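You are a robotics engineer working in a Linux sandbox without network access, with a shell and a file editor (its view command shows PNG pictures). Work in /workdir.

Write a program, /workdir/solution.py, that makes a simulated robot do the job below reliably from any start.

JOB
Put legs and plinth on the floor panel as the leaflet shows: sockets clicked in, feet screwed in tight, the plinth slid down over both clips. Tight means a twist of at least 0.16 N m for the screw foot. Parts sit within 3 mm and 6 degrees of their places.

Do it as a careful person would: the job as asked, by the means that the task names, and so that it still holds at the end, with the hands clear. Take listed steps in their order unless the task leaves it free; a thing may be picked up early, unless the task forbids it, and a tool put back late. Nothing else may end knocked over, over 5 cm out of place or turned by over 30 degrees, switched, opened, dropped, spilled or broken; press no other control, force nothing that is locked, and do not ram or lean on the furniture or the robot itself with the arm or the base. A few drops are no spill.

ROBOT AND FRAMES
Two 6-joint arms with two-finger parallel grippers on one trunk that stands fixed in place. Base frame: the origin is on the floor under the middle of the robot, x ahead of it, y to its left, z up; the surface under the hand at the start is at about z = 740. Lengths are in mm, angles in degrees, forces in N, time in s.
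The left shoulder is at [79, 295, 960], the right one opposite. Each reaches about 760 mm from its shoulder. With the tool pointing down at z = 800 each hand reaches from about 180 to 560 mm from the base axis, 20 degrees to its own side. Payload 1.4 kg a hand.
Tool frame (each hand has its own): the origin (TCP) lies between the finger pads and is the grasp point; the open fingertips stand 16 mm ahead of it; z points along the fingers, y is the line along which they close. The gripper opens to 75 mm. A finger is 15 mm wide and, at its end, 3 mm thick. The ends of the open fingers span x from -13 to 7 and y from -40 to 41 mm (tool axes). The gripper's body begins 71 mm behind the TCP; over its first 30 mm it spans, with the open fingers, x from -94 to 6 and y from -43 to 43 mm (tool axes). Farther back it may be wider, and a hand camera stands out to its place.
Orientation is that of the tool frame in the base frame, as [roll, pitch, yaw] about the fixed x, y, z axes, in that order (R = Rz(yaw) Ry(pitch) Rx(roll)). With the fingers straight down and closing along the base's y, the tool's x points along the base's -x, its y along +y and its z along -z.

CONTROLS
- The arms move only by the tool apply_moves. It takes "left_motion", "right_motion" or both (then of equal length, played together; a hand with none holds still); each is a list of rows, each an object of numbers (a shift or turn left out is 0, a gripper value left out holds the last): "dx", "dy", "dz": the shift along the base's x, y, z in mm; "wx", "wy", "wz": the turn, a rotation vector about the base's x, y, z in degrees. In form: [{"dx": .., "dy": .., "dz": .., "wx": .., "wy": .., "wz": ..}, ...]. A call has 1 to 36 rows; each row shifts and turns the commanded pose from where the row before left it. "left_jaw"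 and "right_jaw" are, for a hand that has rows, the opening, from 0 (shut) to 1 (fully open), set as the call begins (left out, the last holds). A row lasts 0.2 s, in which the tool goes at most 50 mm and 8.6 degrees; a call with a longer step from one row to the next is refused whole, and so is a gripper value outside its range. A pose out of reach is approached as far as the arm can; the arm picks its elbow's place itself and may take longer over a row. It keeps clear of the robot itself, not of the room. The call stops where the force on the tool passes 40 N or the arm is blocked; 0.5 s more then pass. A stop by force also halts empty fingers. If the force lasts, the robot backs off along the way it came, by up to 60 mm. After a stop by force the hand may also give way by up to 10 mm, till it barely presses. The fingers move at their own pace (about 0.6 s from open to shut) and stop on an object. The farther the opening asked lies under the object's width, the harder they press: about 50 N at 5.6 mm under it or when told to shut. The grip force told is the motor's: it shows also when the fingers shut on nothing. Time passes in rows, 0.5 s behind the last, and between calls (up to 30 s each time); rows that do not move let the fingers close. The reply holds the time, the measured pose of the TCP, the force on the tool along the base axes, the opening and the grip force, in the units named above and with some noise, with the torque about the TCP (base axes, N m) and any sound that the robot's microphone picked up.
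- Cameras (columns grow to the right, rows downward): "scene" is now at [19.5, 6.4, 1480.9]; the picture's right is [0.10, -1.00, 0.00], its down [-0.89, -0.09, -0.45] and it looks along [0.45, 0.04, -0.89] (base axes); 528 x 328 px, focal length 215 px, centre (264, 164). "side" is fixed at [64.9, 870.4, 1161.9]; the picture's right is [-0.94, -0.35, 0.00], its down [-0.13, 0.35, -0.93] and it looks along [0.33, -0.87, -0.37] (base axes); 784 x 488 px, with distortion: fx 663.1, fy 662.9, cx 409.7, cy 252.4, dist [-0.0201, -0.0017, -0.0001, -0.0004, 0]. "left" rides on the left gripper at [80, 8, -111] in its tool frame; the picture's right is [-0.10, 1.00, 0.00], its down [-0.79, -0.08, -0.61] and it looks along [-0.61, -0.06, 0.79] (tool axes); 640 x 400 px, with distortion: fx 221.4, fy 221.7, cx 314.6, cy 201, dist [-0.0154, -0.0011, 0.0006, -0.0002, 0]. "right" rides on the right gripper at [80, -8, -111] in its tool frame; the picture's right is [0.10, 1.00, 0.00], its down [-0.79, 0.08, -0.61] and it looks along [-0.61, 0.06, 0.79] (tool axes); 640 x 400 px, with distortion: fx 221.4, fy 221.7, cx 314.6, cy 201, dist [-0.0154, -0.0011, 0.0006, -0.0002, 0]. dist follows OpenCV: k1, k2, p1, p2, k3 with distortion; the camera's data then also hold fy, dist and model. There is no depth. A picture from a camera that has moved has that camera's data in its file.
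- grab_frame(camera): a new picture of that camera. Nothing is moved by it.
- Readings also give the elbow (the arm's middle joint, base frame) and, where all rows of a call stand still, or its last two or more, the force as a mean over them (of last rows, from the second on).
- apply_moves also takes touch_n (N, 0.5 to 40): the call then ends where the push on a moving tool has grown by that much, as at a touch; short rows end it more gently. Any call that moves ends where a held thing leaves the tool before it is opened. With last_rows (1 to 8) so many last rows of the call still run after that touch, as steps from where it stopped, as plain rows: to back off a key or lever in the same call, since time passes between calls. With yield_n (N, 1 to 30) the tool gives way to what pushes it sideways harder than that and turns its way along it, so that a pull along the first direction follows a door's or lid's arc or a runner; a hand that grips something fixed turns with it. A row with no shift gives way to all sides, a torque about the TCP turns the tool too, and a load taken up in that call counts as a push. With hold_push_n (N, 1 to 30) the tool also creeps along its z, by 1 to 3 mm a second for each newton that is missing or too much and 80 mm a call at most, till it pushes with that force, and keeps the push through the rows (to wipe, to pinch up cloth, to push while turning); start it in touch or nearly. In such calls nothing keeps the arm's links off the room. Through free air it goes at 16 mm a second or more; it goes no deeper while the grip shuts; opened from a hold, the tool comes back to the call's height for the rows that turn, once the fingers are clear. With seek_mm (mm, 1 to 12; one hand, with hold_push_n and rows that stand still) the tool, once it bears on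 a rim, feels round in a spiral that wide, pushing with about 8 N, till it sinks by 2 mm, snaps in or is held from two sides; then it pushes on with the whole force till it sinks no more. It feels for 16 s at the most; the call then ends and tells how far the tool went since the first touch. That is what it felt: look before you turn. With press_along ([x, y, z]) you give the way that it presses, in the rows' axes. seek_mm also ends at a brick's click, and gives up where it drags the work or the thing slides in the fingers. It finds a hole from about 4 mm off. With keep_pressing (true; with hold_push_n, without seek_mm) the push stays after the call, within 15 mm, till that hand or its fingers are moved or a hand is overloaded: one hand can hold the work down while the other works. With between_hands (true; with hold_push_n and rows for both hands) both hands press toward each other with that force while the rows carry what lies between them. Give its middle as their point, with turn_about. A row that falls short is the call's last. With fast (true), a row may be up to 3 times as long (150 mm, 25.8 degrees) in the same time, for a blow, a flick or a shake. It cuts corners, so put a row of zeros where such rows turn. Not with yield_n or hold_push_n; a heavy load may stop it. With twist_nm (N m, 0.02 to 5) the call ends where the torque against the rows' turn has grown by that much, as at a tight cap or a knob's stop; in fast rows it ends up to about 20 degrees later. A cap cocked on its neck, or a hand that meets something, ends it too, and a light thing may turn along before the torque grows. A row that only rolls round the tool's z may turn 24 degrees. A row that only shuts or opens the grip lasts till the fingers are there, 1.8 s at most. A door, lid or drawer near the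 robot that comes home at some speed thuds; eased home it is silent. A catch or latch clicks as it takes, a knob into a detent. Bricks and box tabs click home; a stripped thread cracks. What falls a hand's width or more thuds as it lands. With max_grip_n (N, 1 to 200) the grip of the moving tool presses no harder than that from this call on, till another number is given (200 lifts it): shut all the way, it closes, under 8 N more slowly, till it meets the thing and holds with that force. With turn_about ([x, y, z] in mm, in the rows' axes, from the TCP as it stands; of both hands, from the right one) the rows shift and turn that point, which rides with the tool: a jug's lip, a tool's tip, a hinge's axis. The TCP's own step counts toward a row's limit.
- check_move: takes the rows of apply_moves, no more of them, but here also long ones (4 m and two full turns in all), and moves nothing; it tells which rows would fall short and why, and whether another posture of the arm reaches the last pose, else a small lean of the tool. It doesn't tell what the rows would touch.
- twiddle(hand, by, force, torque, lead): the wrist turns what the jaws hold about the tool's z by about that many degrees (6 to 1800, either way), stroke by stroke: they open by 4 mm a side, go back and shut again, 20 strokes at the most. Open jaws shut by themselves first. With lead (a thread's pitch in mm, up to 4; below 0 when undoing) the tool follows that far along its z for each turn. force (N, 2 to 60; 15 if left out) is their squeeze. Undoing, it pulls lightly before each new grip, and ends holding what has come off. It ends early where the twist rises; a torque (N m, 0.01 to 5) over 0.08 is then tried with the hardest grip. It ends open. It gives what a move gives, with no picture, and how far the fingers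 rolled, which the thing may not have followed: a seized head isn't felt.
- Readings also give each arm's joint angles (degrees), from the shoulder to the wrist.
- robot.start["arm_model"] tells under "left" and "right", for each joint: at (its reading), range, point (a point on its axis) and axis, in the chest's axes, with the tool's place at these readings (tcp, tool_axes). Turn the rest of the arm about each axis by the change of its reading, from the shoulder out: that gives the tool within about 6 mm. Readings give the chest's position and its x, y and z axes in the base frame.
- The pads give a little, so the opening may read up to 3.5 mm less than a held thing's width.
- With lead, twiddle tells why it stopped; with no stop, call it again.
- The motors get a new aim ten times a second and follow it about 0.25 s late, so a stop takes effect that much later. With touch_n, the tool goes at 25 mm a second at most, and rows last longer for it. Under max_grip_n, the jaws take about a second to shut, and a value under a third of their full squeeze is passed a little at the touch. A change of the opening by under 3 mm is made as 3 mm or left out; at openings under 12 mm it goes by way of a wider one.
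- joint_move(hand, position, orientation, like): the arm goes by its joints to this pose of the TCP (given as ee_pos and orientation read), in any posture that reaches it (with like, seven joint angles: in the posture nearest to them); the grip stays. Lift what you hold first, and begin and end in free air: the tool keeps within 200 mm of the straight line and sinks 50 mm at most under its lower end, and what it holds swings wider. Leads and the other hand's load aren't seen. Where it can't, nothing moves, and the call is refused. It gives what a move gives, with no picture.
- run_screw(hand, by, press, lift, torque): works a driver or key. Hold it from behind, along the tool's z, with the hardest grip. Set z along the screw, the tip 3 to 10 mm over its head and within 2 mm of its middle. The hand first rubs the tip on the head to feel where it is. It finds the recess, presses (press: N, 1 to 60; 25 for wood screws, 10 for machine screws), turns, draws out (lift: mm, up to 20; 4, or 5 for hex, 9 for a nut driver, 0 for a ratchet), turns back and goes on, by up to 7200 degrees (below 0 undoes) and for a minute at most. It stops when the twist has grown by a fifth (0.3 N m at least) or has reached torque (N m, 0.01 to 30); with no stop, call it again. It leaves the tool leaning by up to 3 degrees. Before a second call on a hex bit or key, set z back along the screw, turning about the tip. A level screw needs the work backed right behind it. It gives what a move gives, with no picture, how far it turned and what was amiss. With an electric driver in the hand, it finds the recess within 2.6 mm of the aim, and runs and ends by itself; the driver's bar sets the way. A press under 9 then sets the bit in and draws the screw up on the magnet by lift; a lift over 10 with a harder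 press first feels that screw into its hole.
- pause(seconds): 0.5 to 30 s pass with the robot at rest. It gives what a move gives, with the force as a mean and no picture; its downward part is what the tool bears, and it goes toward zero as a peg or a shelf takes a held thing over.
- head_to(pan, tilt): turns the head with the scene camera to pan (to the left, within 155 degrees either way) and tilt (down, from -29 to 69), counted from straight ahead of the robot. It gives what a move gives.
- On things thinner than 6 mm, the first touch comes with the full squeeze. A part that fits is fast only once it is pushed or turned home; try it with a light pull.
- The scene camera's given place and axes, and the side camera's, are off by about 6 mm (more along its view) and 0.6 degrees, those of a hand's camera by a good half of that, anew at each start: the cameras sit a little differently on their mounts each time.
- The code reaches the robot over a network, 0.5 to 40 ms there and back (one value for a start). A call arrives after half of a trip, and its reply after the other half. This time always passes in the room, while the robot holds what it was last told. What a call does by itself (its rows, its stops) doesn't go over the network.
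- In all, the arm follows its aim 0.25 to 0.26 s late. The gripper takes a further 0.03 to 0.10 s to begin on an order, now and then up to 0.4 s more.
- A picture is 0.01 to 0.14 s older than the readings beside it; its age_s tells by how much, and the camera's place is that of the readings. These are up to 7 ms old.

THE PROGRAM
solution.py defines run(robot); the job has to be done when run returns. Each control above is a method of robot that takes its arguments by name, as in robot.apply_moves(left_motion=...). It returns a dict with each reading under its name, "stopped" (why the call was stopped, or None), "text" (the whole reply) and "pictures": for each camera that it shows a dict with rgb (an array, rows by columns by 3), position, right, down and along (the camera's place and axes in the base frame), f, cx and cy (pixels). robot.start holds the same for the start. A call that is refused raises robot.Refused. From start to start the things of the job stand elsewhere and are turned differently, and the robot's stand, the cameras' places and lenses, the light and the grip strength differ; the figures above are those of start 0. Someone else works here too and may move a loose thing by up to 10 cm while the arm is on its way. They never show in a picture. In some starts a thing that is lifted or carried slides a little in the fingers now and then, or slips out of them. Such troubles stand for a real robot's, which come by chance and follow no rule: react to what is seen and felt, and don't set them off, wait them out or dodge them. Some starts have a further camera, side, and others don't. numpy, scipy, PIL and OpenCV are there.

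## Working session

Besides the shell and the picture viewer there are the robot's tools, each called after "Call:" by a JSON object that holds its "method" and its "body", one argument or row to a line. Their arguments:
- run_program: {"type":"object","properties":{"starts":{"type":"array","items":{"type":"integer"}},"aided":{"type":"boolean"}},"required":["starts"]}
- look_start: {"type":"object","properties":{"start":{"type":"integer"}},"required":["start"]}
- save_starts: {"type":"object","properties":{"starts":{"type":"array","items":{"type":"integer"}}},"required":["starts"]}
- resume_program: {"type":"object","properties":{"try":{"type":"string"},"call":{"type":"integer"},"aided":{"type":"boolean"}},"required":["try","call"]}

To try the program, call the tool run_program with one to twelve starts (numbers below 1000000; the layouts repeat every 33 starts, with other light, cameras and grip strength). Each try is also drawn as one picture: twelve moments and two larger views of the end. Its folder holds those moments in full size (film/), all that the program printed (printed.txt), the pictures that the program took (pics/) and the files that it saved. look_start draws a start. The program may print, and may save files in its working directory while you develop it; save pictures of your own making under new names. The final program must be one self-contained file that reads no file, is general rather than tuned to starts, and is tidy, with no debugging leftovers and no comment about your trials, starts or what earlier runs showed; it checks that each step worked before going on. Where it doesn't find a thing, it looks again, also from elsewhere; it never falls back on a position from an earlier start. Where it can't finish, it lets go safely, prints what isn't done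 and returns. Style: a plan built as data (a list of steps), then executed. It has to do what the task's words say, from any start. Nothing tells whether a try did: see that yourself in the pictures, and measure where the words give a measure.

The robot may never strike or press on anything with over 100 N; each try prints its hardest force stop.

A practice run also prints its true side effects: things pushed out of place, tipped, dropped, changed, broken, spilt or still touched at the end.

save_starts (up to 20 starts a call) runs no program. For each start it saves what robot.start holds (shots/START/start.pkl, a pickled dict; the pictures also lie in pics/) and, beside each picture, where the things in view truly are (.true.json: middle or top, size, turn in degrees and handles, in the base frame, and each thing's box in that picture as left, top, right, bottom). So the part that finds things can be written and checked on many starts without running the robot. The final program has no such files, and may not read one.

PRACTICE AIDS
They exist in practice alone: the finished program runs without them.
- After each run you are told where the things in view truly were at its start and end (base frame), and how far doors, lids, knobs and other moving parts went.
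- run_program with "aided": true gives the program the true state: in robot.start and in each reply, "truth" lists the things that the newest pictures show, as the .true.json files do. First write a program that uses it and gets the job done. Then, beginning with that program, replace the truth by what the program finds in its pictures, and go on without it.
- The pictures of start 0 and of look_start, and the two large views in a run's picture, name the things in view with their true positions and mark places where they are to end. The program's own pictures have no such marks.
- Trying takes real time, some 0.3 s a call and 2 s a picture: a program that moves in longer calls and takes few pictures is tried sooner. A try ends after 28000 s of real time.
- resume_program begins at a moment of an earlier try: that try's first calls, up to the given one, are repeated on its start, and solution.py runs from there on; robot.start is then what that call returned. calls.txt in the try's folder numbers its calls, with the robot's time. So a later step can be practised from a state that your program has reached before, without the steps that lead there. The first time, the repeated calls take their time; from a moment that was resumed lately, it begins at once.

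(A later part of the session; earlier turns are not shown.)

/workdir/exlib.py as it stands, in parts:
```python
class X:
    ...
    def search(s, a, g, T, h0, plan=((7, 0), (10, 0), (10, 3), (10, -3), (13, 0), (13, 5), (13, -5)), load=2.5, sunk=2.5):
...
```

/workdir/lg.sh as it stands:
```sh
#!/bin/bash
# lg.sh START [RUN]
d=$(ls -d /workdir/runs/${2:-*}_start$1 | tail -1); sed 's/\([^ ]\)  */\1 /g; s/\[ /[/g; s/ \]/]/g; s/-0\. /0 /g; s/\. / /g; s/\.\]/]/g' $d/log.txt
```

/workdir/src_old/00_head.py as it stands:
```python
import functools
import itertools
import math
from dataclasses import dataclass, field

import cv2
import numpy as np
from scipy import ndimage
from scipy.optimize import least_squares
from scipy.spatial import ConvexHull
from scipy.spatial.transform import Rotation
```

Call:
{"method": "run_program", "body": {
  "starts": [9,10,11,20,7,13,17],
  "aided": true
}}

```text
start 9: the program ran to its end; ended at 1760 s after 836 calls; force stops 0; side effects: none; picture: runs/037_start9/film.png
truly, at the start (base frame, mm): floor panel middle [510.0, 50.0, 749.0], turned -90.0 degrees; leg tube middle [394.0, 438.0, 794.0], turned -90.0 degrees; plinth clip middle [760.0, -170.0, 747.0], turned 6.0 degrees; leg tube middle [474.0, 272.0, 795.0], turned -90.0 degrees; plinth clip middle [670.0, -266.0, 753.0], turned -17.0 degrees; leg tube middle [536.0, 184.0, 774.0], turned 180.0 degrees; leg tube middle [674.0, 309.0, 785.0], turned 65.0 degrees; short plinth middle [510.0, -353.0, 799.0], turned 0.0 degrees; leg socket middle [498.0, 448.0, 767.0], turned -176.0 degrees; leg socket middle [606.0, 458.0, 768.0], turned 76.0 degrees; leg socket middle [445.0, 358.0, 768.0], turned -90.0 degrees; leg socket middle [575.0, 358.0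, 768.0], turned -90.0 degrees; screw foot middle [412.0, -145.0, 770.0], turned 7.0 degrees; screw foot middle [585.0, -244.0, 770.0], turned -151.0 degrees; screw foot middle [505.0, -173.0, 771.0], turned -90.0 degrees; screw foot middle [497.0, -288.0, 770.0], turned 172.0 degrees
truly, at the end (base frame, mm): floor panel middle [421.0, 49.0, 749.0], turned -90.0 degrees; leg tube middle [321.0, 155.0, 810.0], turned -150.0 degrees; plinth clip middle [509.0, -56.0, 791.0], turned 91.0 degrees; leg tube middle [817.0, 141.0, 757.0], turned 14.0 degrees; plinth clip middle [627.0, 167.0, 759.0], turned 34.0 degrees; leg tube middle [501.0, -56.0, 809.0], turned -30.0 degrees; leg tube middle [320.0, -56.0, 809.0], turned 30.0 degrees; short plinth middle [411.0, 47.0, 808.0], turned 0.0 degrees; leg socket middle [501.0, -56.0, 766.0], turned 90.0 degrees; leg socket middle [501.0, 154.0, 766.0], turned -90.0 degrees; leg socket middle [320.0, -55.0, 766.0], turned -90.0 degrees; leg socket middle [321.0, 155.0, 767.0], turned -90.0 degrees; screw foot middle [412.0, -144.0, 770.0], turned 7.0 degrees; screw foot middle [585.0, -243.0, 770.0], turned -151.0 degrees; screw foot middle [505.0, -172.0, 771.0], turned -90.0 degrees; screw foot middle [497.0, -287.0, 770.0], turned 171.0 degrees
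put in clip 2: the clip has slipped from the fingers
put in clip 2: no way was found to bring a clip to its place
put in clip 2: no way was found to bring a clip to its place
put in the plinth: the right arm was stopped: stopped in row 8 (right hand): the arm was blocked; the commanded pose is now the measured one
put in tube 1: no way was found to bring a tube to its place
put in tube 1: no way was found to bring a tube to its place
put in tube 1: no way was found to bring a tube to its place
put in tube 1: no way was found to bring a tube to its place

start 10: the program ran to its end; ended at 1572 s after 803 calls; force stops 0; side effects: plinth foot0 is still touched; picture: runs/037_start10/film.png
truly, at the start (base frame, mm): floor panel middle [538.0, 44.0, 749.0], turned -178.0 degrees; leg tube middle [365.0, 355.0, 794.0], turned 114.0 degrees; plinth clip middle [723.0, -172.0, 747.0], turned -145.0 degrees; leg tube middle [452.0, 243.0, 794.0], turned 165.0 degrees; plinth clip middle [619.0, -243.0, 756.0], turned -31.0 degrees; leg tube middle [564.0, 320.0, 794.0], turned -171.0 degrees; leg tube middle [708.0, 263.0, 785.0], turned 129.0 degrees; short plinth middle [510.0, -353.0, 799.0], turned 0.0 degrees; leg socket middle [448.0, 492.0, 763.0], turned 46.0 degrees; leg socket middle [672.0, 455.0, 763.0], turned -131.0 degrees; leg socket middle [495.0, 383.0, 767.0], turned 21.0 degrees; leg socket middle [684.0, 348.0, 758.0], turned -15.0 degrees; screw foot middle [418.0, -173.0, 771.0], turned -90.0 degrees; screw foot middle [411.0, -291.0, 770.0], turned 164.0 degrees; screw foot middle [505.0, -173.0, 771.0], turned -90.0 degrees; screw foot middle [505.0, -260.0, 771.0], turned -90.0 degrees
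truly, at the end (base frame, mm): floor panel middle [428.0, 50.0, 749.0], turned -179.0 degrees; leg tube middle [534.0, -28.0, 809.0], turned 61.0 degrees; plinth clip middle [324.0, -40.0, 791.0], turned 1.0 degrees; leg tube middle [324.0, -32.0, 809.0], turned 119.0 degrees; plinth clip middle [535.0, -36.0, 791.0], turned 0.0 degrees; leg tube middle [494.0, 17.0, 805.0], turned -154.0 degrees; leg tube middle [321.0, 147.0, 809.0], turned 61.0 degrees; short plinth middle [431.0, -71.0, 808.0], turned 1.0 degrees; leg socket middle [321.0, 148.0, 766.0], turned 1.0 degrees; leg socket middle [531.0, 152.0, 766.0], turned -179.0 degrees; leg socket middle [325.0, -32.0, 766.0], turned 1.0 degrees; leg socket middle [535.0, -28.0, 766.0], turned -179.0 degrees; screw foot middle [482.0, 25.0, 853.0], turned -79.0 degrees; screw foot middle [534.0, -28.0, 847.0], turned -161.0 degrees; screw foot middle [505.0, -173.0, 771.0], turned -90.0 degrees; screw foot middle [324.0, -32.0, 848.0], turned -84.0 degrees
put in socket 2: socket 2 didn't click in
find the panel and the parts: the left arm was stopped: out of reach
put in foot 3: foot 3 didn't find its way in
find the panel and the parts: the left arm was stopped: stopped in row 2 (left hand): the arm was blocked; the commanded pose is now the measured one
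find the panel and the parts: the left arm was stopped: stopped in row 2 (left hand): the arm was blocked; the commanded pose is now the measured one
find the panel and the parts: the left arm was stopped: stopped in row 2 (left hand): the arm was blocked; the commanded pose is now the measured one
find the panel and the parts: the left arm was stopped: stopped in row 2 (left hand): the arm was blocked; the commanded pose is now the measured one
find the panel and the parts: the left arm was stopped: stopped in row 2 (left hand): the arm was blocked; the commanded pose is now the measured one

start 11: the program ran to its end; ended at 1448 s after 710 calls; force stops 0; side effects: none; picture: runs/037_start11/film.png
truly, at the start (base frame, mm): floor panel middle [437.0, 43.0, 749.0], turned -92.0 degrees; leg tube middle [310.0, 394.0, 794.0], turned 34.0 degrees; plinth clip middle [585.0, -177.0, 756.0], turned -133.0 degrees; leg tube middle [380.0, 238.0, 794.0], turned -163.0 degrees; plinth clip middle [533.0, -291.0, 756.0], turned -178.0 degrees; leg tube middle [518.0, 313.0, 794.0], turned 116.0 degrees; leg tube middle [632.0, 274.0, 785.0], turned 39.0 degrees; short plinth middle [537.0, -466.0, 753.0], turned -170.0 degrees; leg socket middle [383.0, 444.0, 768.0], turned -86.0 degrees; leg socket middle [569.0, 457.0, 767.0], turned -170.0 degrees; leg socket middle [390.0, 358.0, 768.0], turned -86.0 degrees; leg socket middle [605.0, 364.0, 763.0], turned 50.0 degrees; screw foot middle [368.0, -173.0, 771.0], turned -90.0 degrees; screw foot middle [368.0, -260.0, 771.0], turned -90.0 degrees; screw foot middle [485.0, -205.0, 770.0], turned 84.0 degrees; screw foot middle [461.0, -290.0, 770.0], turned 27.0 degrees
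truly, at the end (base frame, mm): floor panel middle [437.0, 43.0, 749.0], turned -92.0 degrees; leg tube middle [340.0, 152.0, 810.0], turned -32.0 degrees; plinth clip middle [519.0, -65.0, 792.0], turned 88.0 degrees; leg tube middle [521.0, 145.0, 809.0], turned -152.0 degrees; plinth clip middle [529.0, 145.0, 791.0], turned 90.0 degrees; leg tube middle [511.0, -65.0, 810.0], turned 88.0 degrees; leg tube middle [333.0, -59.0, 809.0], turned -32.0 degrees; short plinth middle [534.0, -441.0, 753.0], turned -176.0 degrees; leg socket middle [333.0, -58.0, 766.0], turned -92.0 degrees; leg socket middle [513.0, -65.0, 767.0], turned 88.0 degrees; leg socket middle [340.0, 152.0, 767.0], turned -92.0 degrees; leg socket middle [520.0, 145.0, 766.0], turned 88.0 degrees; screw foot middle [368.0, -173.0, 771.0], turned -90.0 degrees; screw foot middle [368.0, -260.0, 771.0], turned -90.0 degrees; screw foot middle [485.0, -205.0, 770.0], turned 84.0 degrees; screw foot middle [461.0, -290.0, 770.0], turned 27.0 degrees
put in the plinth: no way was found to bring a plinth to its place
put in the plinth: no way was found to bring a plinth to its place
put in the plinth: the plinth has slipped from the fingers
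put in the plinth: no way was found to bring a plinth to its place
put in the plinth: no way was found to bring a plinth to its place
put in the plinth: no way was found to bring a plinth to its place
put in the plinth: no way was found to bring a plinth to its place
Not done: the plinth, foot 1, foot 2, foot 3, foot 4.

start 20: the program ran to its end; ended at 1897 s after 927 calls; force stops 0; side effects: none; picture: runs/037_start20/film.png
truly, at the start (base frame, mm): floor panel middle [436.0, 47.0, 749.0], turned -88.0 degrees; leg tube middle [314.0, 481.0, 794.0], turned 151.0 degrees; plinth clip middle [708.0, -212.0, 747.0], turned 51.0 degrees; leg tube middle [424.0, 272.0, 795.0], turned -90.0 degrees; plinth clip middle [551.0, -240.0, 756.0], turned -72.0 degrees; leg tube middle [496.0, 272.0, 795.0], turned -90.0 degrees; leg tube middle [707.0, 292.0, 756.0], turned -88.0 degrees; short plinth middle [545.0, -464.0, 753.0], turned 179.0 degrees; leg socket middle [395.0, 445.0, 768.0], turned -90.0 degrees; leg socket middle [604.0, 473.0, 763.0], turned 52.0 degrees; leg socket middle [395.0, 358.0, 768.0], turned -90.0 degrees; leg socket middle [525.0, 358.0, 768.0], turned -90.0 degrees; screw foot middle [368.0, -173.0, 771.0], turned -90.0 degrees; screw foot middle [368.0, -260.0, 771.0], turned -90.0 degrees; screw foot middle [455.0, -173.0, 771.0], turned -90.0 degrees; screw foot middle [455.0, -260.0, 771.0], turned -90.0 degrees
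truly, at the end (base frame, mm): floor panel middle [422.0, 37.0, 749.0], turned -86.0 degrees; leg tube middle [495.0, 147.0, 809.0], turned 92.0 degrees; plinth clip middle [516.0, -62.0, 791.0], turned 93.0 degrees; leg tube middle [508.0, -63.0, 809.0], turned -146.0 degrees; plinth clip middle [502.0, 147.0, 791.0], turned 94.0 degrees; leg tube middle [315.0, 135.0, 809.0], turned -86.0 degrees; leg tube middle [329.0, -74.0, 809.0], turned -148.0 degrees; short plinth middle [542.0, 45.0, 808.0], turned 94.0 degrees; leg socket middle [315.0, 135.0, 766.0], turned -86.0 degrees; leg socket middle [509.0, -63.0, 766.0], turned -86.0 degrees; leg socket middle [329.0, -75.0, 766.0], turned 94.0 degrees; leg socket middle [495.0, 147.0, 766.0], turned -86.0 degrees; screw foot middle [315.0, 135.0, 847.0], turned -60.0 degrees; screw foot middle [508.0, -63.0, 847.0], turned -103.0 degrees; screw foot middle [329.0, -74.0, 847.0], turned -9.0 degrees; screw foot middle [495.0, 147.0, 847.0], turned -65.0 degrees
put in clip 1: the floor panel isn't where it was
put in clip 1: clip 1 doesn't sit as it should
put in clip 2: clip 2 doesn't sit as it should
All parts are in place.

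start 7: the program ran to its end; ended at 1255 s after 646 calls; force stops 0; side effects: none; picture: runs/037_start7/film.png
truly, at the start (base frame, mm): floor panel middle [410.0, 50.0, 749.0], turned -90.0 degrees; leg tube middle [289.0, 239.0, 794.0], turned -2.0 degrees; plinth clip middle [627.0, -138.0, 747.0], turned 123.0 degrees; leg tube middle [374.0, 272.0, 795.0], turned -90.0 degrees; plinth clip middle [485.0, -284.0, 756.0], turned -77.0 degrees; leg tube middle [521.0, 366.0, 794.0], turned -134.0 degrees; leg tube middle [580.0, 315.0, 785.0], turned -104.0 degrees; short plinth middle [432.0, -459.0, 752.0], turned -6.0 degrees; leg socket middle [336.0, 492.0, 763.0], turned 41.0 degrees; leg socket middle [501.0, 461.0, 768.0], turned -49.0 degrees; leg socket middle [306.0, 374.0, 767.0], turned -31.0 degrees; leg socket middle [437.0, 349.0, 767.0], turned 16.0 degrees; screw foot middle [309.0, -143.0, 770.0], turned 176.0 degrees; screw foot middle [318.0, -260.0, 771.0], turned -90.0 degrees; screw foot middle [482.0, -206.0, 770.0], turned -178.0 degrees; screw foot middle [405.0, -260.0, 771.0], turned -90.0 degrees
truly, at the end (base frame, mm): floor panel middle [410.0, 49.0, 749.0], turned -90.0 degrees; leg tube middle [489.0, -56.0, 809.0], turned 30.0 degrees; plinth clip middle [497.0, -56.0, 791.0], turned 91.0 degrees; leg tube middle [490.0, 154.0, 809.0], turned -90.0 degrees; plinth clip middle [498.0, 154.0, 792.0], turned 93.0 degrees; leg tube middle [310.0, 155.0, 809.0], turned -150.0 degrees; leg tube middle [310.0, -55.0, 809.0], turned -150.0 degrees; short plinth middle [471.0, -511.0, 752.0], turned 30.0 degrees; leg socket middle [310.0, -55.0, 766.0], turned -90.0 degrees; leg socket middle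 [489.0, -56.0, 766.0], turned -90.0 degrees; leg socket middle [310.0, 155.0, 766.0], turned -90.0 degrees; leg socket middle [490.0, 154.0, 766.0], turned -90.0 degrees; screw foot middle [309.0, -143.0, 770.0], turned 176.0 degrees; screw foot middle [318.0, -260.0, 771.0], turned -90.0 degrees; screw foot middle [482.0, -206.0, 770.0], turned -178.0 degrees; screw foot middle [405.0, -260.0, 771.0], turned -90.0 degrees
put in clip 1: clip 1 doesn't sit as it should
put in clip 2: clip 2 doesn't sit as it should
put in the plinth: the plinth didn't stay where it was set down
put in the plinth: no way was found to bring a plinth to its place
put in the plinth: no way was found to bring a plinth to its place
put in the plinth: no way was found to bring a plinth to its place
put in the plinth: no way was found to bring a plinth to its place
put in the plinth: no way was found to bring a plinth to its place

start 13: the program ran to its end; ended at 1943 s after 949 calls; force stops 0; side effects: none; picture: runs/037_start13/film.png
truly, at the start (base frame, mm): floor panel middle [424.0, 51.0, 749.0], turned -6.0 degrees; leg tube middle [386.0, 471.0, 794.0], turned -1.0 degrees; plinth clip middle [500.0, -175.0, 756.0], turned 90.0 degrees; leg tube middle [374.0, 272.0, 795.0], turned -90.0 degrees; plinth clip middle [577.0, -252.0, 752.0], turned -121.0 degrees; leg tube middle [446.0, 272.0, 795.0], turned -90.0 degrees; leg tube middle [647.0, 295.0, 756.0], turned 97.0 degrees; short plinth middle [410.0, -353.0, 799.0], turned 0.0 degrees; leg socket middle [291.0, 457.0, 767.0], turned -30.0 degrees; leg socket middle [475.0, 445.0, 768.0], turned -90.0 degrees; leg socket middle [569.0, 388.0, 763.0], turned -105.0 degrees; leg socket middle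 [475.0, 358.0, 768.0], turned -90.0 degrees; screw foot middle [318.0, -173.0, 771.0], turned -90.0 degrees; screw foot middle [328.0, -288.0, 770.0], turned 30.0 degrees; screw foot middle [405.0, -173.0, 771.0], turned -90.0 degrees; screw foot middle [429.0, -294.0, 770.0], turned 2.0 degrees
truly, at the end (base frame, mm): floor panel middle [423.0, 50.0, 749.0], turned -6.0 degrees; leg tube middle [327.0, 141.0, 809.0], turned -68.0 degrees; plinth clip middle [328.0, 148.0, 791.0], turned 173.0 degrees; leg tube middle [307.0, -38.0, 809.0], turned -128.0 degrees; plinth clip middle [537.0, 126.0, 791.0], turned 174.0 degrees; leg tube middle [536.0, 118.0, 809.0], turned -127.0 degrees; leg tube middle [515.0, -61.0, 810.0], turned 113.0 degrees; short plinth middle [437.0, 169.0, 808.0], turned 174.0 degrees; leg socket middle [327.0, 141.0, 766.0], turned 174.0 degrees; leg socket middle [516.0, -61.0, 767.0], turned 174.0 degrees; leg socket middle [536.0, 118.0, 766.0], turned 174.0 degrees; leg socket middle [307.0, -38.0, 766.0], turned 174.0 degrees; screw foot middle [536.0, 118.0, 847.0], turned -65.0 degrees; screw foot middle [514.0, -61.0, 848.0], turned 100.0 degrees; screw foot middle [307.0, -38.0, 847.0], turned -89.0 degrees; screw foot middle [327.0, 141.0, 847.0], turned 42.0 degrees
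put in clip 1: clip 1 doesn't sit as it should
put in clip 2: no way was found to bring the clip to its place
All parts are in place.

start 17: the program ran to its end; ended at 1675 s after 730 calls; force stops 0; side effects: none; picture: runs/037_start17/film.png
truly, at the start (base frame, mm): floor panel middle [460.0, 50.0, 749.0], turned -90.0 degrees; leg tube middle [329.0, 185.0, 774.0], turned -3.0 degrees; plinth clip middle [711.0, -190.0, 747.0], turned -36.0 degrees; leg tube middle [424.0, 272.0, 795.0], turned -90.0 degrees; plinth clip middle [550.0, -289.0, 756.0], turned 110.0 degrees; leg tube middle [496.0, 272.0, 795.0], turned -90.0 degrees; leg tube middle [678.0, 216.0, 757.0], turned -93.0 degrees; short plinth middle [460.0, -353.0, 799.0], turned 0.0 degrees; leg socket middle [421.0, 497.0, 763.0], turned 0.0 degrees; leg socket middle [616.0, 465.0, 763.0], turned 42.0 degrees; leg socket middle [395.0, 358.0, 768.0], turned -90.0 degrees; leg socket middle [474.0, 371.0, 767.0], turned 158.0 degrees; screw foot middle [368.0, -173.0, 771.0], turned -90.0 degrees; screw foot middle [523.0, -179.0, 770.0], turned -1.0 degrees; screw foot middle [455.0, -173.0, 771.0], turned -90.0 degrees; screw foot middle [455.0, -260.0, 771.0], turned -90.0 degrees
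truly, at the end (base frame, mm): floor panel middle [423.0, 56.0, 749.0], turned -91.0 degrees; leg tube middle [335.0, 65.0, 775.0], turned -146.0 degrees; plinth clip middle [711.0, -190.0, 747.0], turned -36.0 degrees; leg tube middle [505.0, 160.0, 809.0], turned -90.0 degrees; plinth clip middle [550.0, -289.0, 756.0], turned 110.0 degrees; leg tube middle [502.0, -50.0, 809.0], turned -151.0 degrees; leg tube middle [324.0, 163.0, 810.0], turned 149.0 degrees; short plinth middle [460.0, -353.0, 799.0], turned 0.0 degrees; leg socket middle [324.0, 163.0, 767.0], turned -91.0 degrees; leg socket middle [504.0, 160.0, 766.0], turned 89.0 degrees; leg socket middle [502.0, -50.0, 766.0], turned -91.0 degrees; leg socket middle [322.0, -48.0, 767.0], turned 89.0 degrees; screw foot middle [368.0, -173.0, 771.0], turned -90.0 degrees; screw foot middle [523.0, -179.0, 770.0], turned -1.0 degrees; screw foot middle [455.0, -173.0, 771.0], turned -90.0 degrees; screw foot middle [455.0, -260.0, 771.0], turned -90.0 degrees
put in tube 3: the tube didn't stay where it was set down
put in tube 3: something is in the fingers' way
put in tube 4: no tube was found
put in tube 4: no tube was found
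put in tube 4: no tube was found
put in tube 4: no tube was found
put in tube 4: no tube was found
put in tube 4: no tube was found
```

```bash
cd /workdir; cat > lq.sh <<'EOF'
#!/bin/bash
# lq.sh START RUN FROMCALL TOCALL : compact log without survey confirms
./lg.sh $1 $2 | python3 -c "
import sys,re
a,b=int(sys.argv[1]),int(sys.argv[2]); n=0; sv=False
for l in sys.stdin:
    m=re.search(r'#(\d+)',l)
    if m: n=int(m.group(1))
    if l.startswith('=='): sv='find the panel' in l
    if a<=n<=b and not re.match(r' [a-z]+<',l) and not (sv and l.startswith('confirm') and 'True' in l[:20]) and not (l.startswith('sits') and 'True' in l[:18]):
        l=re.sub(r'( P?\d\.\d\d/\d+\[[^\]]*\])+',lambda m:' '+' '.join(x.split('[')[0] for x in m.group(0).replace('] ',']|').strip().split('|')[:4]),l.rstrip())
        print(l[:190])
" $3 $4
EOF
chmod +x lq.sh; ./lg.sh 9 037 | grep -n "SETBACK\|^== put in clip\|^== put in the"
```

```text
224:== put in clip 1 #403 t=783.8 real=1168
242:== put in clip 2 #433 t=839.9 real=1256
250:SETBACK the clip has slipped from the fingers
270:== put in clip 2 #489 t=945.9 real=1357
275:SETBACK no way was found to bring a clip to its place
295:== put in clip 2 #527 t=1033.5 real=1441
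300:SETBACK no way was found to bring a clip to its place
320:== put in clip 2 #565 t=1117.8 real=1521
346:== put in the plinth #624 t=1243.6 real=1708
358:SETBACK the right arm was stopped: stopped in row 8 (right hand): the arm was blocked; the commanded pose is now the measured one
394:SETBACK no way was found to bring a tube to its place
419:SETBACK no way was found to bring a tube to its place
444:SETBACK no way was found to bring a tube to its place
469:SETBACK no way was found to bring a tube to its place
```

```bash
cd /workdir && ls && wc -l src/*.py && cat src/00_head.py src/10_geometry.py src/20_parts.py src/25_kinematics.py
```

```text
C.pkl
D.pkl
__pycache__
base.py
cal.pkl
cal.py
cal2.py
cal3.py
cal4.py
cam.py
ce.py
d1.py
d2.py
dbg.py
dev.py
dims.py
e1.py
e10.py
e11.py
e12.py
e13.py
e2.py
e3.py
e4.py
e5.py
e6.py
e7.py
e8.py
e9.py
ed.py
exlib.py
exp.py
fix1.py
fix2.py
harness.py
kin0.py
lg.sh
lg2.sh
lint.py
lq.sh
mem.py
mk.sh
mos.py
o_cal.py
o_r.py
ov.py
ov_jm.py
pe.py
pics
pl.py
q1.py
q2.py
q3.py
recal.py
runs
shots
solution.py
src
src_old
start0
t1.py
t10.py
t11.py
t12.py
t13.py
t14.py
t15.py
t16.py
t17.py
t18.py
t19.py
t2.py
t20.py
t3.py
t4.py
t5.py
t6.py
t7.py
t8.py
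t9.py
tr.py
v
    13 src/00_head.py
   150 src/10_geometry.py
   120 src/20_parts.py
   136 src/25_kinematics.py
   158 src/30_vision.py
   131 src/40_arm.py
   130 src/45_room.py
   136 src/50_calibration.py
   226 src/55_finding.py
   178 src/60_grasps.py
   297 src/65_bench.py
   179 src/70_holding.py
    89 src/72_scooping.py
    35 src/73_fetching.py
   178 src/75_fitting.py
   118 src/78_screwing.py
    90 src/80_plan.py
  2364 total
import contextlib
import functools
import itertools
import math
from collections.abc import Callable
from dataclasses import dataclass

import cv2
import numpy as np
from scipy import ndimage
from scipy.optimize import least_squares
from scipy.spatial import ConvexHull
from scipy.spatial.transform import Rotation
# ---------------------------------------------------------------- geometry

UP = np.array([0.0, 0.0, 1.0])


def turn(vector):
    """Rotation matrix of a rotation vector in degrees."""
    return cv2.Rodrigues(np.radians(np.array(vector, float)))[0]


def turn_of(matrix):
    """Rotation vector, in degrees, of a rotation matrix or a pose."""
    return np.degrees(Rotation.from_matrix(matrix[:3, :3]).as_rotvec())


def pose(place=(0, 0, 0), rotation=(0, 0, 0)):
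    """4x4 pose from a place and a rotation matrix or vector."""
    result = np.eye(4)
    result[:3, :3] = turn(rotation) if np.ndim(rotation) == 1 else rotation
    result[:3, 3] = place
    return result


def yawed(degrees):
    return pose(rotation=(0, 0, degrees))


def inverse(p):
    return np.linalg.inv(p)


def carry(p, points):
    """Points of the frame p (or of each of many frames), in the frame that p is given in."""
    origin = p[:3, 3] if p.ndim == 2 else p[..., None, :3, 3]
    return np.asarray(points, float) @ np.swapaxes(p[..., :3, :3], -1, -2) + origin


def nudged(p, step):
    """p shifted by step[:3] and turned about its origin by step[3:], in world axes (also for many steps)."""
    step = np.asarray(step, float)
    result = np.broadcast_to(p, (*step.shape[:-1], 4, 4)).copy()
    result[..., :3, :3] = Rotation.from_rotvec(step[..., 3:], True).as_matrix() @ p[..., :3, :3]
    result[..., :3, 3] += step[..., :3]
    return result


def shifted(p, shift):
    result = p.copy()
    result[..., :3, 3] += shift
    return result


def raised(p, height):
    return shifted(p, UP * height)


def step_to(a, b):
    """The step with which nudged() takes a to b."""
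    return np.r_[b[:3, 3] - a[:3, 3], turn_of(b[:3, :3] @ a[:3, :3].T)]


def unit(vectors):
    return vectors / (np.linalg.norm(vectors, axis=-1, keepdims=True) + 1e-12)


def heading(vector):
    return math.degrees(math.atan2(vector[1], vector[0]))


def tilt_of(p):
    return math.degrees(math.acos(np.clip(p[2, 2], -1, 1)))


def wrapped(angle, period=360):
    return (angle + period / 2) % period - period / 2


def ring(radius, z, sides=40, phase=0.0):
    angles = np.radians(phase) + np.arange(sides) * 2 * np.pi / sides
    return np.c_[radius * np.cos(angles), radius * np.sin(angles), np.full(sides, z)]


def prism(radius, low, high, sides=40, phase=0.0):
    return np.r_[ring(radius, low, sides, phase), ring(radius, high, sides, phase)]


def box(xs, ys, zs):
    return np.array(list(itertools.product(xs, ys, zs)), float)


class Shape:
    """A union of convex solids, with the rims of its holes and points along all its edges."""

    def __init__(self, solids, rims=(), spacing=2.5):
        self.solids, self.rims, self.planes, lines = solids, rims, [], []
        for vertices in solids:
            hull = ConvexHull(vertices)
            self.planes.append(np.unique(hull.equations.round(6), axis=0))
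            for face, others in enumerate(hull.neighbors):
                for corner, other in enumerate(others):
                    first, second = hull.equations[[face, other], :3]
                    if face < other and first @ second < 0.9999:
                        ends = vertices[np.delete(hull.simplices[face], corner)]
                        lines.append((*ends, first, second, first @ second > 0.95))
        for loop, normal in rims:
            lines += [(a, b, normal, normal, False) for a, b in zip(loop, np.roll(loop, 1, 0))]
        rows = []
        for a, b, first, second, smooth in lines:
            length = np.linalg.norm(b - a)
            count = math.ceil(length / spacing)
            rows += [np.r_[a + (b - a) * (k + 0.5) / count, (b - a) / length, first, second,
                           smooth, length / count] for k in range(count)]
        rows = np.array(rows)
        self.points, self.tangents, self.first, self.second = np.split(rows[:, :12], 4, axis=1)
        self.smooth, self.lengths = rows[:, 12] > 0, rows[:, 13]
        self.corners = np.concatenate(solids)
        self.radius = np.linalg.norm(self.corners, axis=1).max()

    def hides(self, points, eye, margin):
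        """Which points the shape, grown by margin, hides from the eye (all in its own frame)."""
        hidden = np.zeros(len(points), bool)
        for planes in self.planes:
            near = points @ planes[:, :3].T + planes[:, 3] - margin
            slope = near - (planes[:, :3] @ eye + planes[:, 3] - margin) + 1e-9
            crossing = near / slope
            enter = np.where(slope > 0, crossing, 0).max(1)
            leave = np.where(slope < 0, crossing, 1).min(1)
            hidden |= np.maximum(enter, 0) < np.minimum(leave, 1)
        return hidden

    def distance(self, points):
        """Roughly how far the points (in its own frame) lie outside of the shape."""
        return np.min([(points @ p[:, :3].T + p[:, 3]).max(-1) for p in self.planes], axis=0)

    def edges_from(self, eye):
        """Indices of the edge points that can be seen from the eye."""
        sight = eye - self.points
        first, second = (sight * self.first).sum(1) > 0, (sight * self.second).sum(1) > 0
        chosen = np.flatnonzero(np.where(self.smooth, first ^ second, first | second))
        return chosen[~self.hides(self.points[chosen], eye, -0.15)]


def surface_points(vertices, spacing):
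    """Points on the faces of a convex solid, about that far apart."""
    hull, points = ConvexHull(vertices), []
    for a, b, c in vertices[hull.simplices]:
        count = math.ceil(2 * max(np.linalg.norm([b - a, c - a, c - b], axis=1)) / spacing)
        points += [a + (i * (b - a) + j * (c - a)) / count for i in range(count + 1) for j in range(count + 1 - i)]
    points = np.r_[vertices[hull.vertices], points]
    return points[np.unique((points / spacing).round(), axis=0, return_index=True)[1]]
# ---------------------------------------------------------------- the parts
# Each part's frame has its z axis up as the part is to end, and its origin on the face that seats.

TABLE_Z, TRAY_Z, PANEL_Z = 740.0, 749.5, 758.0
LEG_PLACES = ((-105, 80), (105, 80), (-105, -100), (105, -100))  # the first two: plinth side (+y)
PEG_OFFSETS = (-25, 25)
PEG_LENGTH, PLATE, BOSS_TOP = 10, 4, 25.3
HEX_LENGTH, TUBE_LENGTH = 18.5, 90
CLIP_HEIGHT, TAB_END = 14, 37
FOOT_HEIGHT, DISC = 42, 12
BOARD = 16

HOLES = np.array([(x, y + offset, 0) for x, y in LEG_PLACES for offset in PEG_OFFSETS], float)
PANEL = Shape([box((-149, 149), (-150, 150), (-18, 0))], [(ring(5, 0, 16) + hole, UP) for hole in HOLES], 5)
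SOCKET = Shape(
    [box((-26.5, 26.5), (-34.5, 34.5), (0.1, PLATE - 0.1)), prism(20.8, PLATE - 0.1, BOSS_TOP),
     *(prism(4.5, -PEG_LENGTH, 0, 24) + (0, y, 0) for y in PEG_OFFSETS)],
    [(ring(16.7, BOSS_TOP, 6, 30), UP)])
TUBE = Shape([prism(15, 0, HEX_LENGTH, 6, 30), prism(16.5, HEX_LENGTH, TUBE_LENGTH)], [(ring(12.3, TUBE_LENGTH), UP)])
CLIP_RING = Shape([prism(21, 0, CLIP_HEIGHT)])
CLIP_TAB = Shape([box((-3.5, 3.5), (21, TAB_END - 3), (3, 11)),
                  box((-10, 10), (TAB_END - 3, TAB_END), (0, CLIP_HEIGHT))])
CLIP = Shape([*CLIP_RING.solids, *CLIP_TAB.solids], [(ring(16.8, CLIP_HEIGHT), UP), (ring(16.8, 0), -UP)])
FOOT = Shape([prism(27, FOOT_HEIGHT - DISC, FOOT_HEIGHT), prism(11, 0, FOOT_HEIGHT - DISC)])
PLINTH = Shape(
    [box((-149, 149), (0, BOARD), (0, 100)),
     *(box((x + side * 4.7, x + side * 14.7), (-9, 0), (21, 51)) for x in (-105, 105) for side in (-1, 1))], spacing=5)


@dataclass(eq=False)
class Kind:
    """A sort of part."""

    name: str
    shape: Shape
    count: int
    colour: str
    period: float  # it is the same again after this turn about its z axis
    rests: tuple  # (share, least, greatest) tilt of its z axis as it may lie about
    stands: tuple  # turns from upright in which it can be set down
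    seat: float  # height of its origin over the panel when it has been put in
    entry: float  # height over the seat at which it first meets what takes it
    weight: float = 0.3

    @property
    def middle(self):
        return (self.shape.corners.min(0) + self.shape.corners.max(0)) / 2

    @property
    def round(self):
        return self.period <= 60

    def in_line(self, step):
        """Whether a part that is this step away from its seat can be inside of what takes it."""
        play = 4.5 if self in (SOCKETS, PLINTHS) else 7
        return np.hypot(*step[:2]) < play and np.hypot(*step[3:5]) < play + 1


UPRIGHT = (0, 0, 0)
SOCKETS = Kind("socket", SOCKET, 4, "dark", 180, ((4, 0, 4), (5, 8, 48), (1, 60, 110), (1, 176, 180)),
               ((0, 24, 0), (0, -24, 0)), 0, PEG_LENGTH)
TUBES = Kind("tube", TUBE, 4, "grey", 60, ((2, 0, 3), (4, 88, 92), (2, 10, 170), (1, 177, 180)),
             (UPRIGHT, (90, 0, 0), (0, 90, 0)), 6, 20)
CLIPS = Kind("clip", CLIP, 2, "orange", 360, ((1, 0, 3), (2, 3, 28)), (UPRIGHT,), 26, 70)
FEET = Kind("foot", FOOT, 4, "dark", 20, ((2, 0, 3), (2, 55, 70), (1, 177, 180)),
            (UPRIGHT, (62, 0, 0), (0, 62, 0)), 80, 16)
PLINTHS = Kind("plinth", PLINTH, 1, "blue", 360, ((3, 0, 2), (3, 88, 92), (1, 5, 85)), (UPRIGHT,), 0, 27, weight=3.0)
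KINDS = (SOCKETS, TUBES, CLIPS, FEET, PLINTHS)
THREAD_LENGTH, THREAD_TURN = 12, 1440


@dataclass(eq=False)
class Part:
    kind: Kind
    place: np.ndarray


@dataclass(eq=False)
class Slot:
    """A part's place on the panel. fast: the part in it has been clicked or screwed home; turned: by how far."""

    name: str
    kind: Kind
    spot: tuple
    part: Part = None
    fast: bool = False
    turned: float = 0
    doubts: int = 0

    @property
    def done(self):
        return self.part is not None and (self.fast or self.kind is not FEET)

    def poses(self, panel):
        """The ways that a part can sit in it."""
        sunk = THREAD_LENGTH * self.turned / THREAD_TURN
        return [panel @ pose((*self.spot, self.kind.seat - sunk), (0, 0, yaw)) for yaw in range(0, 360, self.kind.period)]

    def nearest(self, panel, place):
        return min(self.poses(panel), key=lambda seat: abs(step_to(seat, place)[5]))

    def has_entered(self, panel, place):
        """Whether a part at that place has found its way in, though it may not be home."""
        step = step_to(self.nearest(panel, place), place)
        return step[2] < self.kind.entry - 2.5 and self.kind.in_line(step)

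    def holds(self, seat, place, leeway=1.0):
        """Whether a part at that place is home."""
        limits = np.array([3, 3, 3, 4, 4, 180 if self.kind.round else 3 if self.kind is CLIPS else 4])
        step = step_to(seat, place)
        step[2] = max(step[2], step[2] / 2)
        return bool((np.abs(step) < leeway * limits).all())


@functools.cache
def panel_with(slots):
    """The panel and the parts in these slots as one shape."""
    things = [(PANEL, pose()), *((slot.kind.shape, slot.poses(pose())[0]) for slot in slots)]
    return Shape([carry(place, solid) for shape, place in things for solid in shape.solids],
                 [(carry(place, loop), normal) for shape, place in things for loop, normal in shape.rims], 4)
# ---------------------------------------------------------------- the arms' build

JOINT_LOW = np.array([-148, -88, 18, -88, 2, -118.0])
JOINT_HIGH = np.array([173, 118, 175, 88, 178, 118.0])
UPPER_ARM, FOREARM, WRIST_LINK = 264, (245, 60), 74
STIFFNESS = np.array([80, 80, 80, 10, 10, 10.0])  # N m per radian
WRIST_IN_TOOL = np.array([-44, 0, -166.25])
DOWN = pose(rotation=(0, 180, 0))

FINGER_TIP = np.r_[box((-4, 6), (0, 3), (16,)), box((-25, 6), (0, 8), (-10,))]
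FINGER = np.r_[box((-4, 6), (0, 3), (16,)), box((-46, 6), (0, 19), (-35,)), box((-50, 6), (0, 26), (-50, -62))]
FINGER_BACK = np.r_[box((-46,), (0, 19), (-35,)), box((-94, -46), (0, 26), (-50, -66))]
PALM = box((-94, 8), (-45, 45), (-105, -68))
WRIST = box((-84, -4), (-40, 40), (-140, -105))
CAMERA_STALK = box((0, 97), (-24, 24), (-135, -94))


def pointing(yaw=0.0, pitch=0.0, roll=0.0):
    """Turn of a tool that points down, then leans sideways by roll and toward its yaw by pitch."""
    return yawed(yaw) @ pose(rotation=(0, -pitch, 0)) @ pose(rotation=(roll, 0, 0)) @ DOWN


def both_fingers(points, opening):
    one = points + (0, opening / 2, 0)
    return [one, one * (1, -1, 1)]


@functools.cache
def hand_shape(opening):
    return Shape([*both_fingers(FINGER, opening), *both_fingers(FINGER_BACK, opening), PALM, WRIST], spacing=50)


def link_poses(side, joints):
    """For joint readings (n x 6): the tool's poses, and the places of shoulder, elbow and both wrist joints."""
    q = np.atleast_2d(joints)
    azimuth = np.radians(-side * q[:, 0])
    outward = np.c_[np.cos(azimuth), np.sin(azimuth), np.zeros(len(q))]

    def link(out, up, lean):
        cos, sin = np.cos(np.radians(lean))[:, None], np.sin(np.radians(lean))[:, None]
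        return outward * (out * cos + up * sin) + UP * (up * cos - out * sin)

    lean = q[:, 1:4].sum(1) - 180
    shoulder = (60, 300 * side, 960) + 20 * outward
    elbow = shoulder + link(0, UPPER_ARM, q[:, 1])
    knuckle = elbow + link(*FOREARM, q[:, 1] + q[:, 2] - 90)
    wrist = knuckle + link(0, -WRIST_LINK, lean)
    angles = np.c_[-side * q[:, 0], lean, side * (q[:, 4] - 90)]
    axes = Rotation.from_euler("ZYX", angles, True) * Rotation.from_rotvec(np.outer(side * q[:, 5], UP), True)
    tool = np.tile(np.eye(4), (len(q), 1, 1))
    tool[:, :3, :3] = axes.as_matrix() @ DOWN[:3, :3]
    tool[:, :3, 3] = wrist - tool[:, :3, :3] @ WRIST_IN_TOOL
    return tool, np.stack([shoulder, elbow, knuckle, wrist], 1)


def read_pose(side, joints):
    """The tool's pose as the robot reckons it from the joint readings."""
    tool = link_poses(side, joints)[0]
    return tool if np.ndim(joints) == 2 else tool[0]


def read_joints(side, tool):
    """The inverse of read_pose. Out of reach, the elbow's angle comes out under its limit."""
    x, y, z = np.moveaxis(tool[..., :3, 3] + tool[..., :3, :3] @ WRIST_IN_TOOL - (60, 300 * side, 960), -1, 0)
    azimuth = np.arctan2(y, x)
    axes = tool[..., :3, :3] @ DOWN[:3, :3]
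    cos, sin = np.cos(azimuth)[..., None], np.sin(azimuth)[..., None]
    out, across = cos * axes[..., 0, :] + sin * axes[..., 1, :], cos * axes[..., 1, :] - sin * axes[..., 0, :]
    lean = np.arctan2(out[..., 2], axes[..., 2, 2])
    roll, spin = np.arcsin(np.clip(-across[..., 2], -1, 1)), np.arctan2(across[..., 0], across[..., 1])
    x, z = np.hypot(x, y) - 20 + WRIST_LINK * np.sin(lean), z + WRIST_LINK * np.cos(lean)
    span, forearm = np.hypot(x, z), np.hypot(*FOREARM)

    def corner(a, b, opposite):
        return np.arccos(np.clip((a ** 2 + b ** 2 - opposite ** 2) / (2 * a * b), -1, 1))

    shoulder = np.pi / 2 - np.arctan2(z, x) - corner(span, UPPER_ARM, forearm)
    elbow = np.pi - corner(UPPER_ARM, forearm, span) + math.atan2(FOREARM[1], FOREARM[0])
    elbow -= np.maximum(span - UPPER_ARM - forearm, 0) / 100
    return np.degrees(np.stack([-side * azimuth, shoulder, elbow, lean + np.pi - shoulder - elbow,
                                np.pi / 2 + side * roll, side * spin], -1))


def joint_room(joints):
    """Degrees left to the nearest joint limit."""
    return np.minimum(joints - JOINT_LOW, JOINT_HIGH - joints).min(-1)


class Build:
    """One arm as it truly is. Its errors: joint zeros (6), the camera's place and turn (6),
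    the base's lean and place (5), and how much more than usual four joints give under weight."""

    SPREAD = np.array([1, 1, 1, 3, 3, 3, 4, 4, 4, 0.5, 0.5, 0.5, 1, 1, 10, 10, 10, 0.03, 0.06, 0.2, 0.2])
    USUAL_GIVE = np.array([0.05, 0.12, 0.33, 0.25])

    def __init__(self, side, stated_mount, errors=np.zeros(len(SPREAD))):
        self.side, self.stated_mount, self.errors = side, stated_mount, errors
        self.mount = nudged(stated_mount, errors[6:12])
        foot = np.array([60, 300 * side, 900.0])
        self.stand = pose(foot + errors[14:17], (*errors[12:14], 0)) @ pose(-foot)

    def with_errors(self, errors):
        return Build(self.side, self.stated_mount, errors)

    def offsets(self, joints):
        """What the joints' true angles have over their readings."""
        _, shoulder, elbow, pitch, roll, _ = np.radians(np.moveaxis(joints, -1, 0))
        lean = shoulder + elbow + pitch
        at_wrist = np.sin(lean) * (0.97 + 0.63 * np.sin(roll))
        at_elbow = at_wrist + 5.1 * np.sin(shoulder + elbow - 0.24)
        torques = np.stack([at_elbow + 8.5 * np.sin(shoulder), at_elbow, at_wrist,
                            -0.63 * np.cos(roll) * np.cos(lean)], -1)
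        result = np.zeros_like(joints) + self.errors[:6]
        result[..., 1:5] += torques * (self.USUAL_GIVE + self.errors[17:]) + 0.12 * np.tanh(torques / 0.08)
        return result

    def tool(self, joints):
        return self.stand @ read_pose(self.side, joints + self.offsets(joints))

    def camera(self, joints):
        return self.tool(joints) @ self.mount

    def joints(self, tool):
        true = read_joints(self.side, inverse(self.stand) @ tool)
        return true - self.offsets(true - self.offsets(true - self.errors[:6]))

    def links(self, joints):
        tool, places = link_poses(self.side, joints + self.offsets(joints))
        return self.stand @ tool, carry(self.stand, places)

    def strain(self, joints, point, force, torque=(0, 0, 0)):
        """By how much the joints' aims must lead for the tool to exert a force (at a point) and a torque."""
        tool = self.tool(joints)
        moment = np.cross(point - tool[:3, 3], force) / 1000 + torque
        steps = np.array([step_to(tool, moved) for moved in self.tool(joints + 0.1 * np.eye(6))]) / 0.1
        return np.degrees((np.degrees(steps[:, :3]) @ force / 1000 + steps[:, 3:] @ moment) / STIFFNESS)
```

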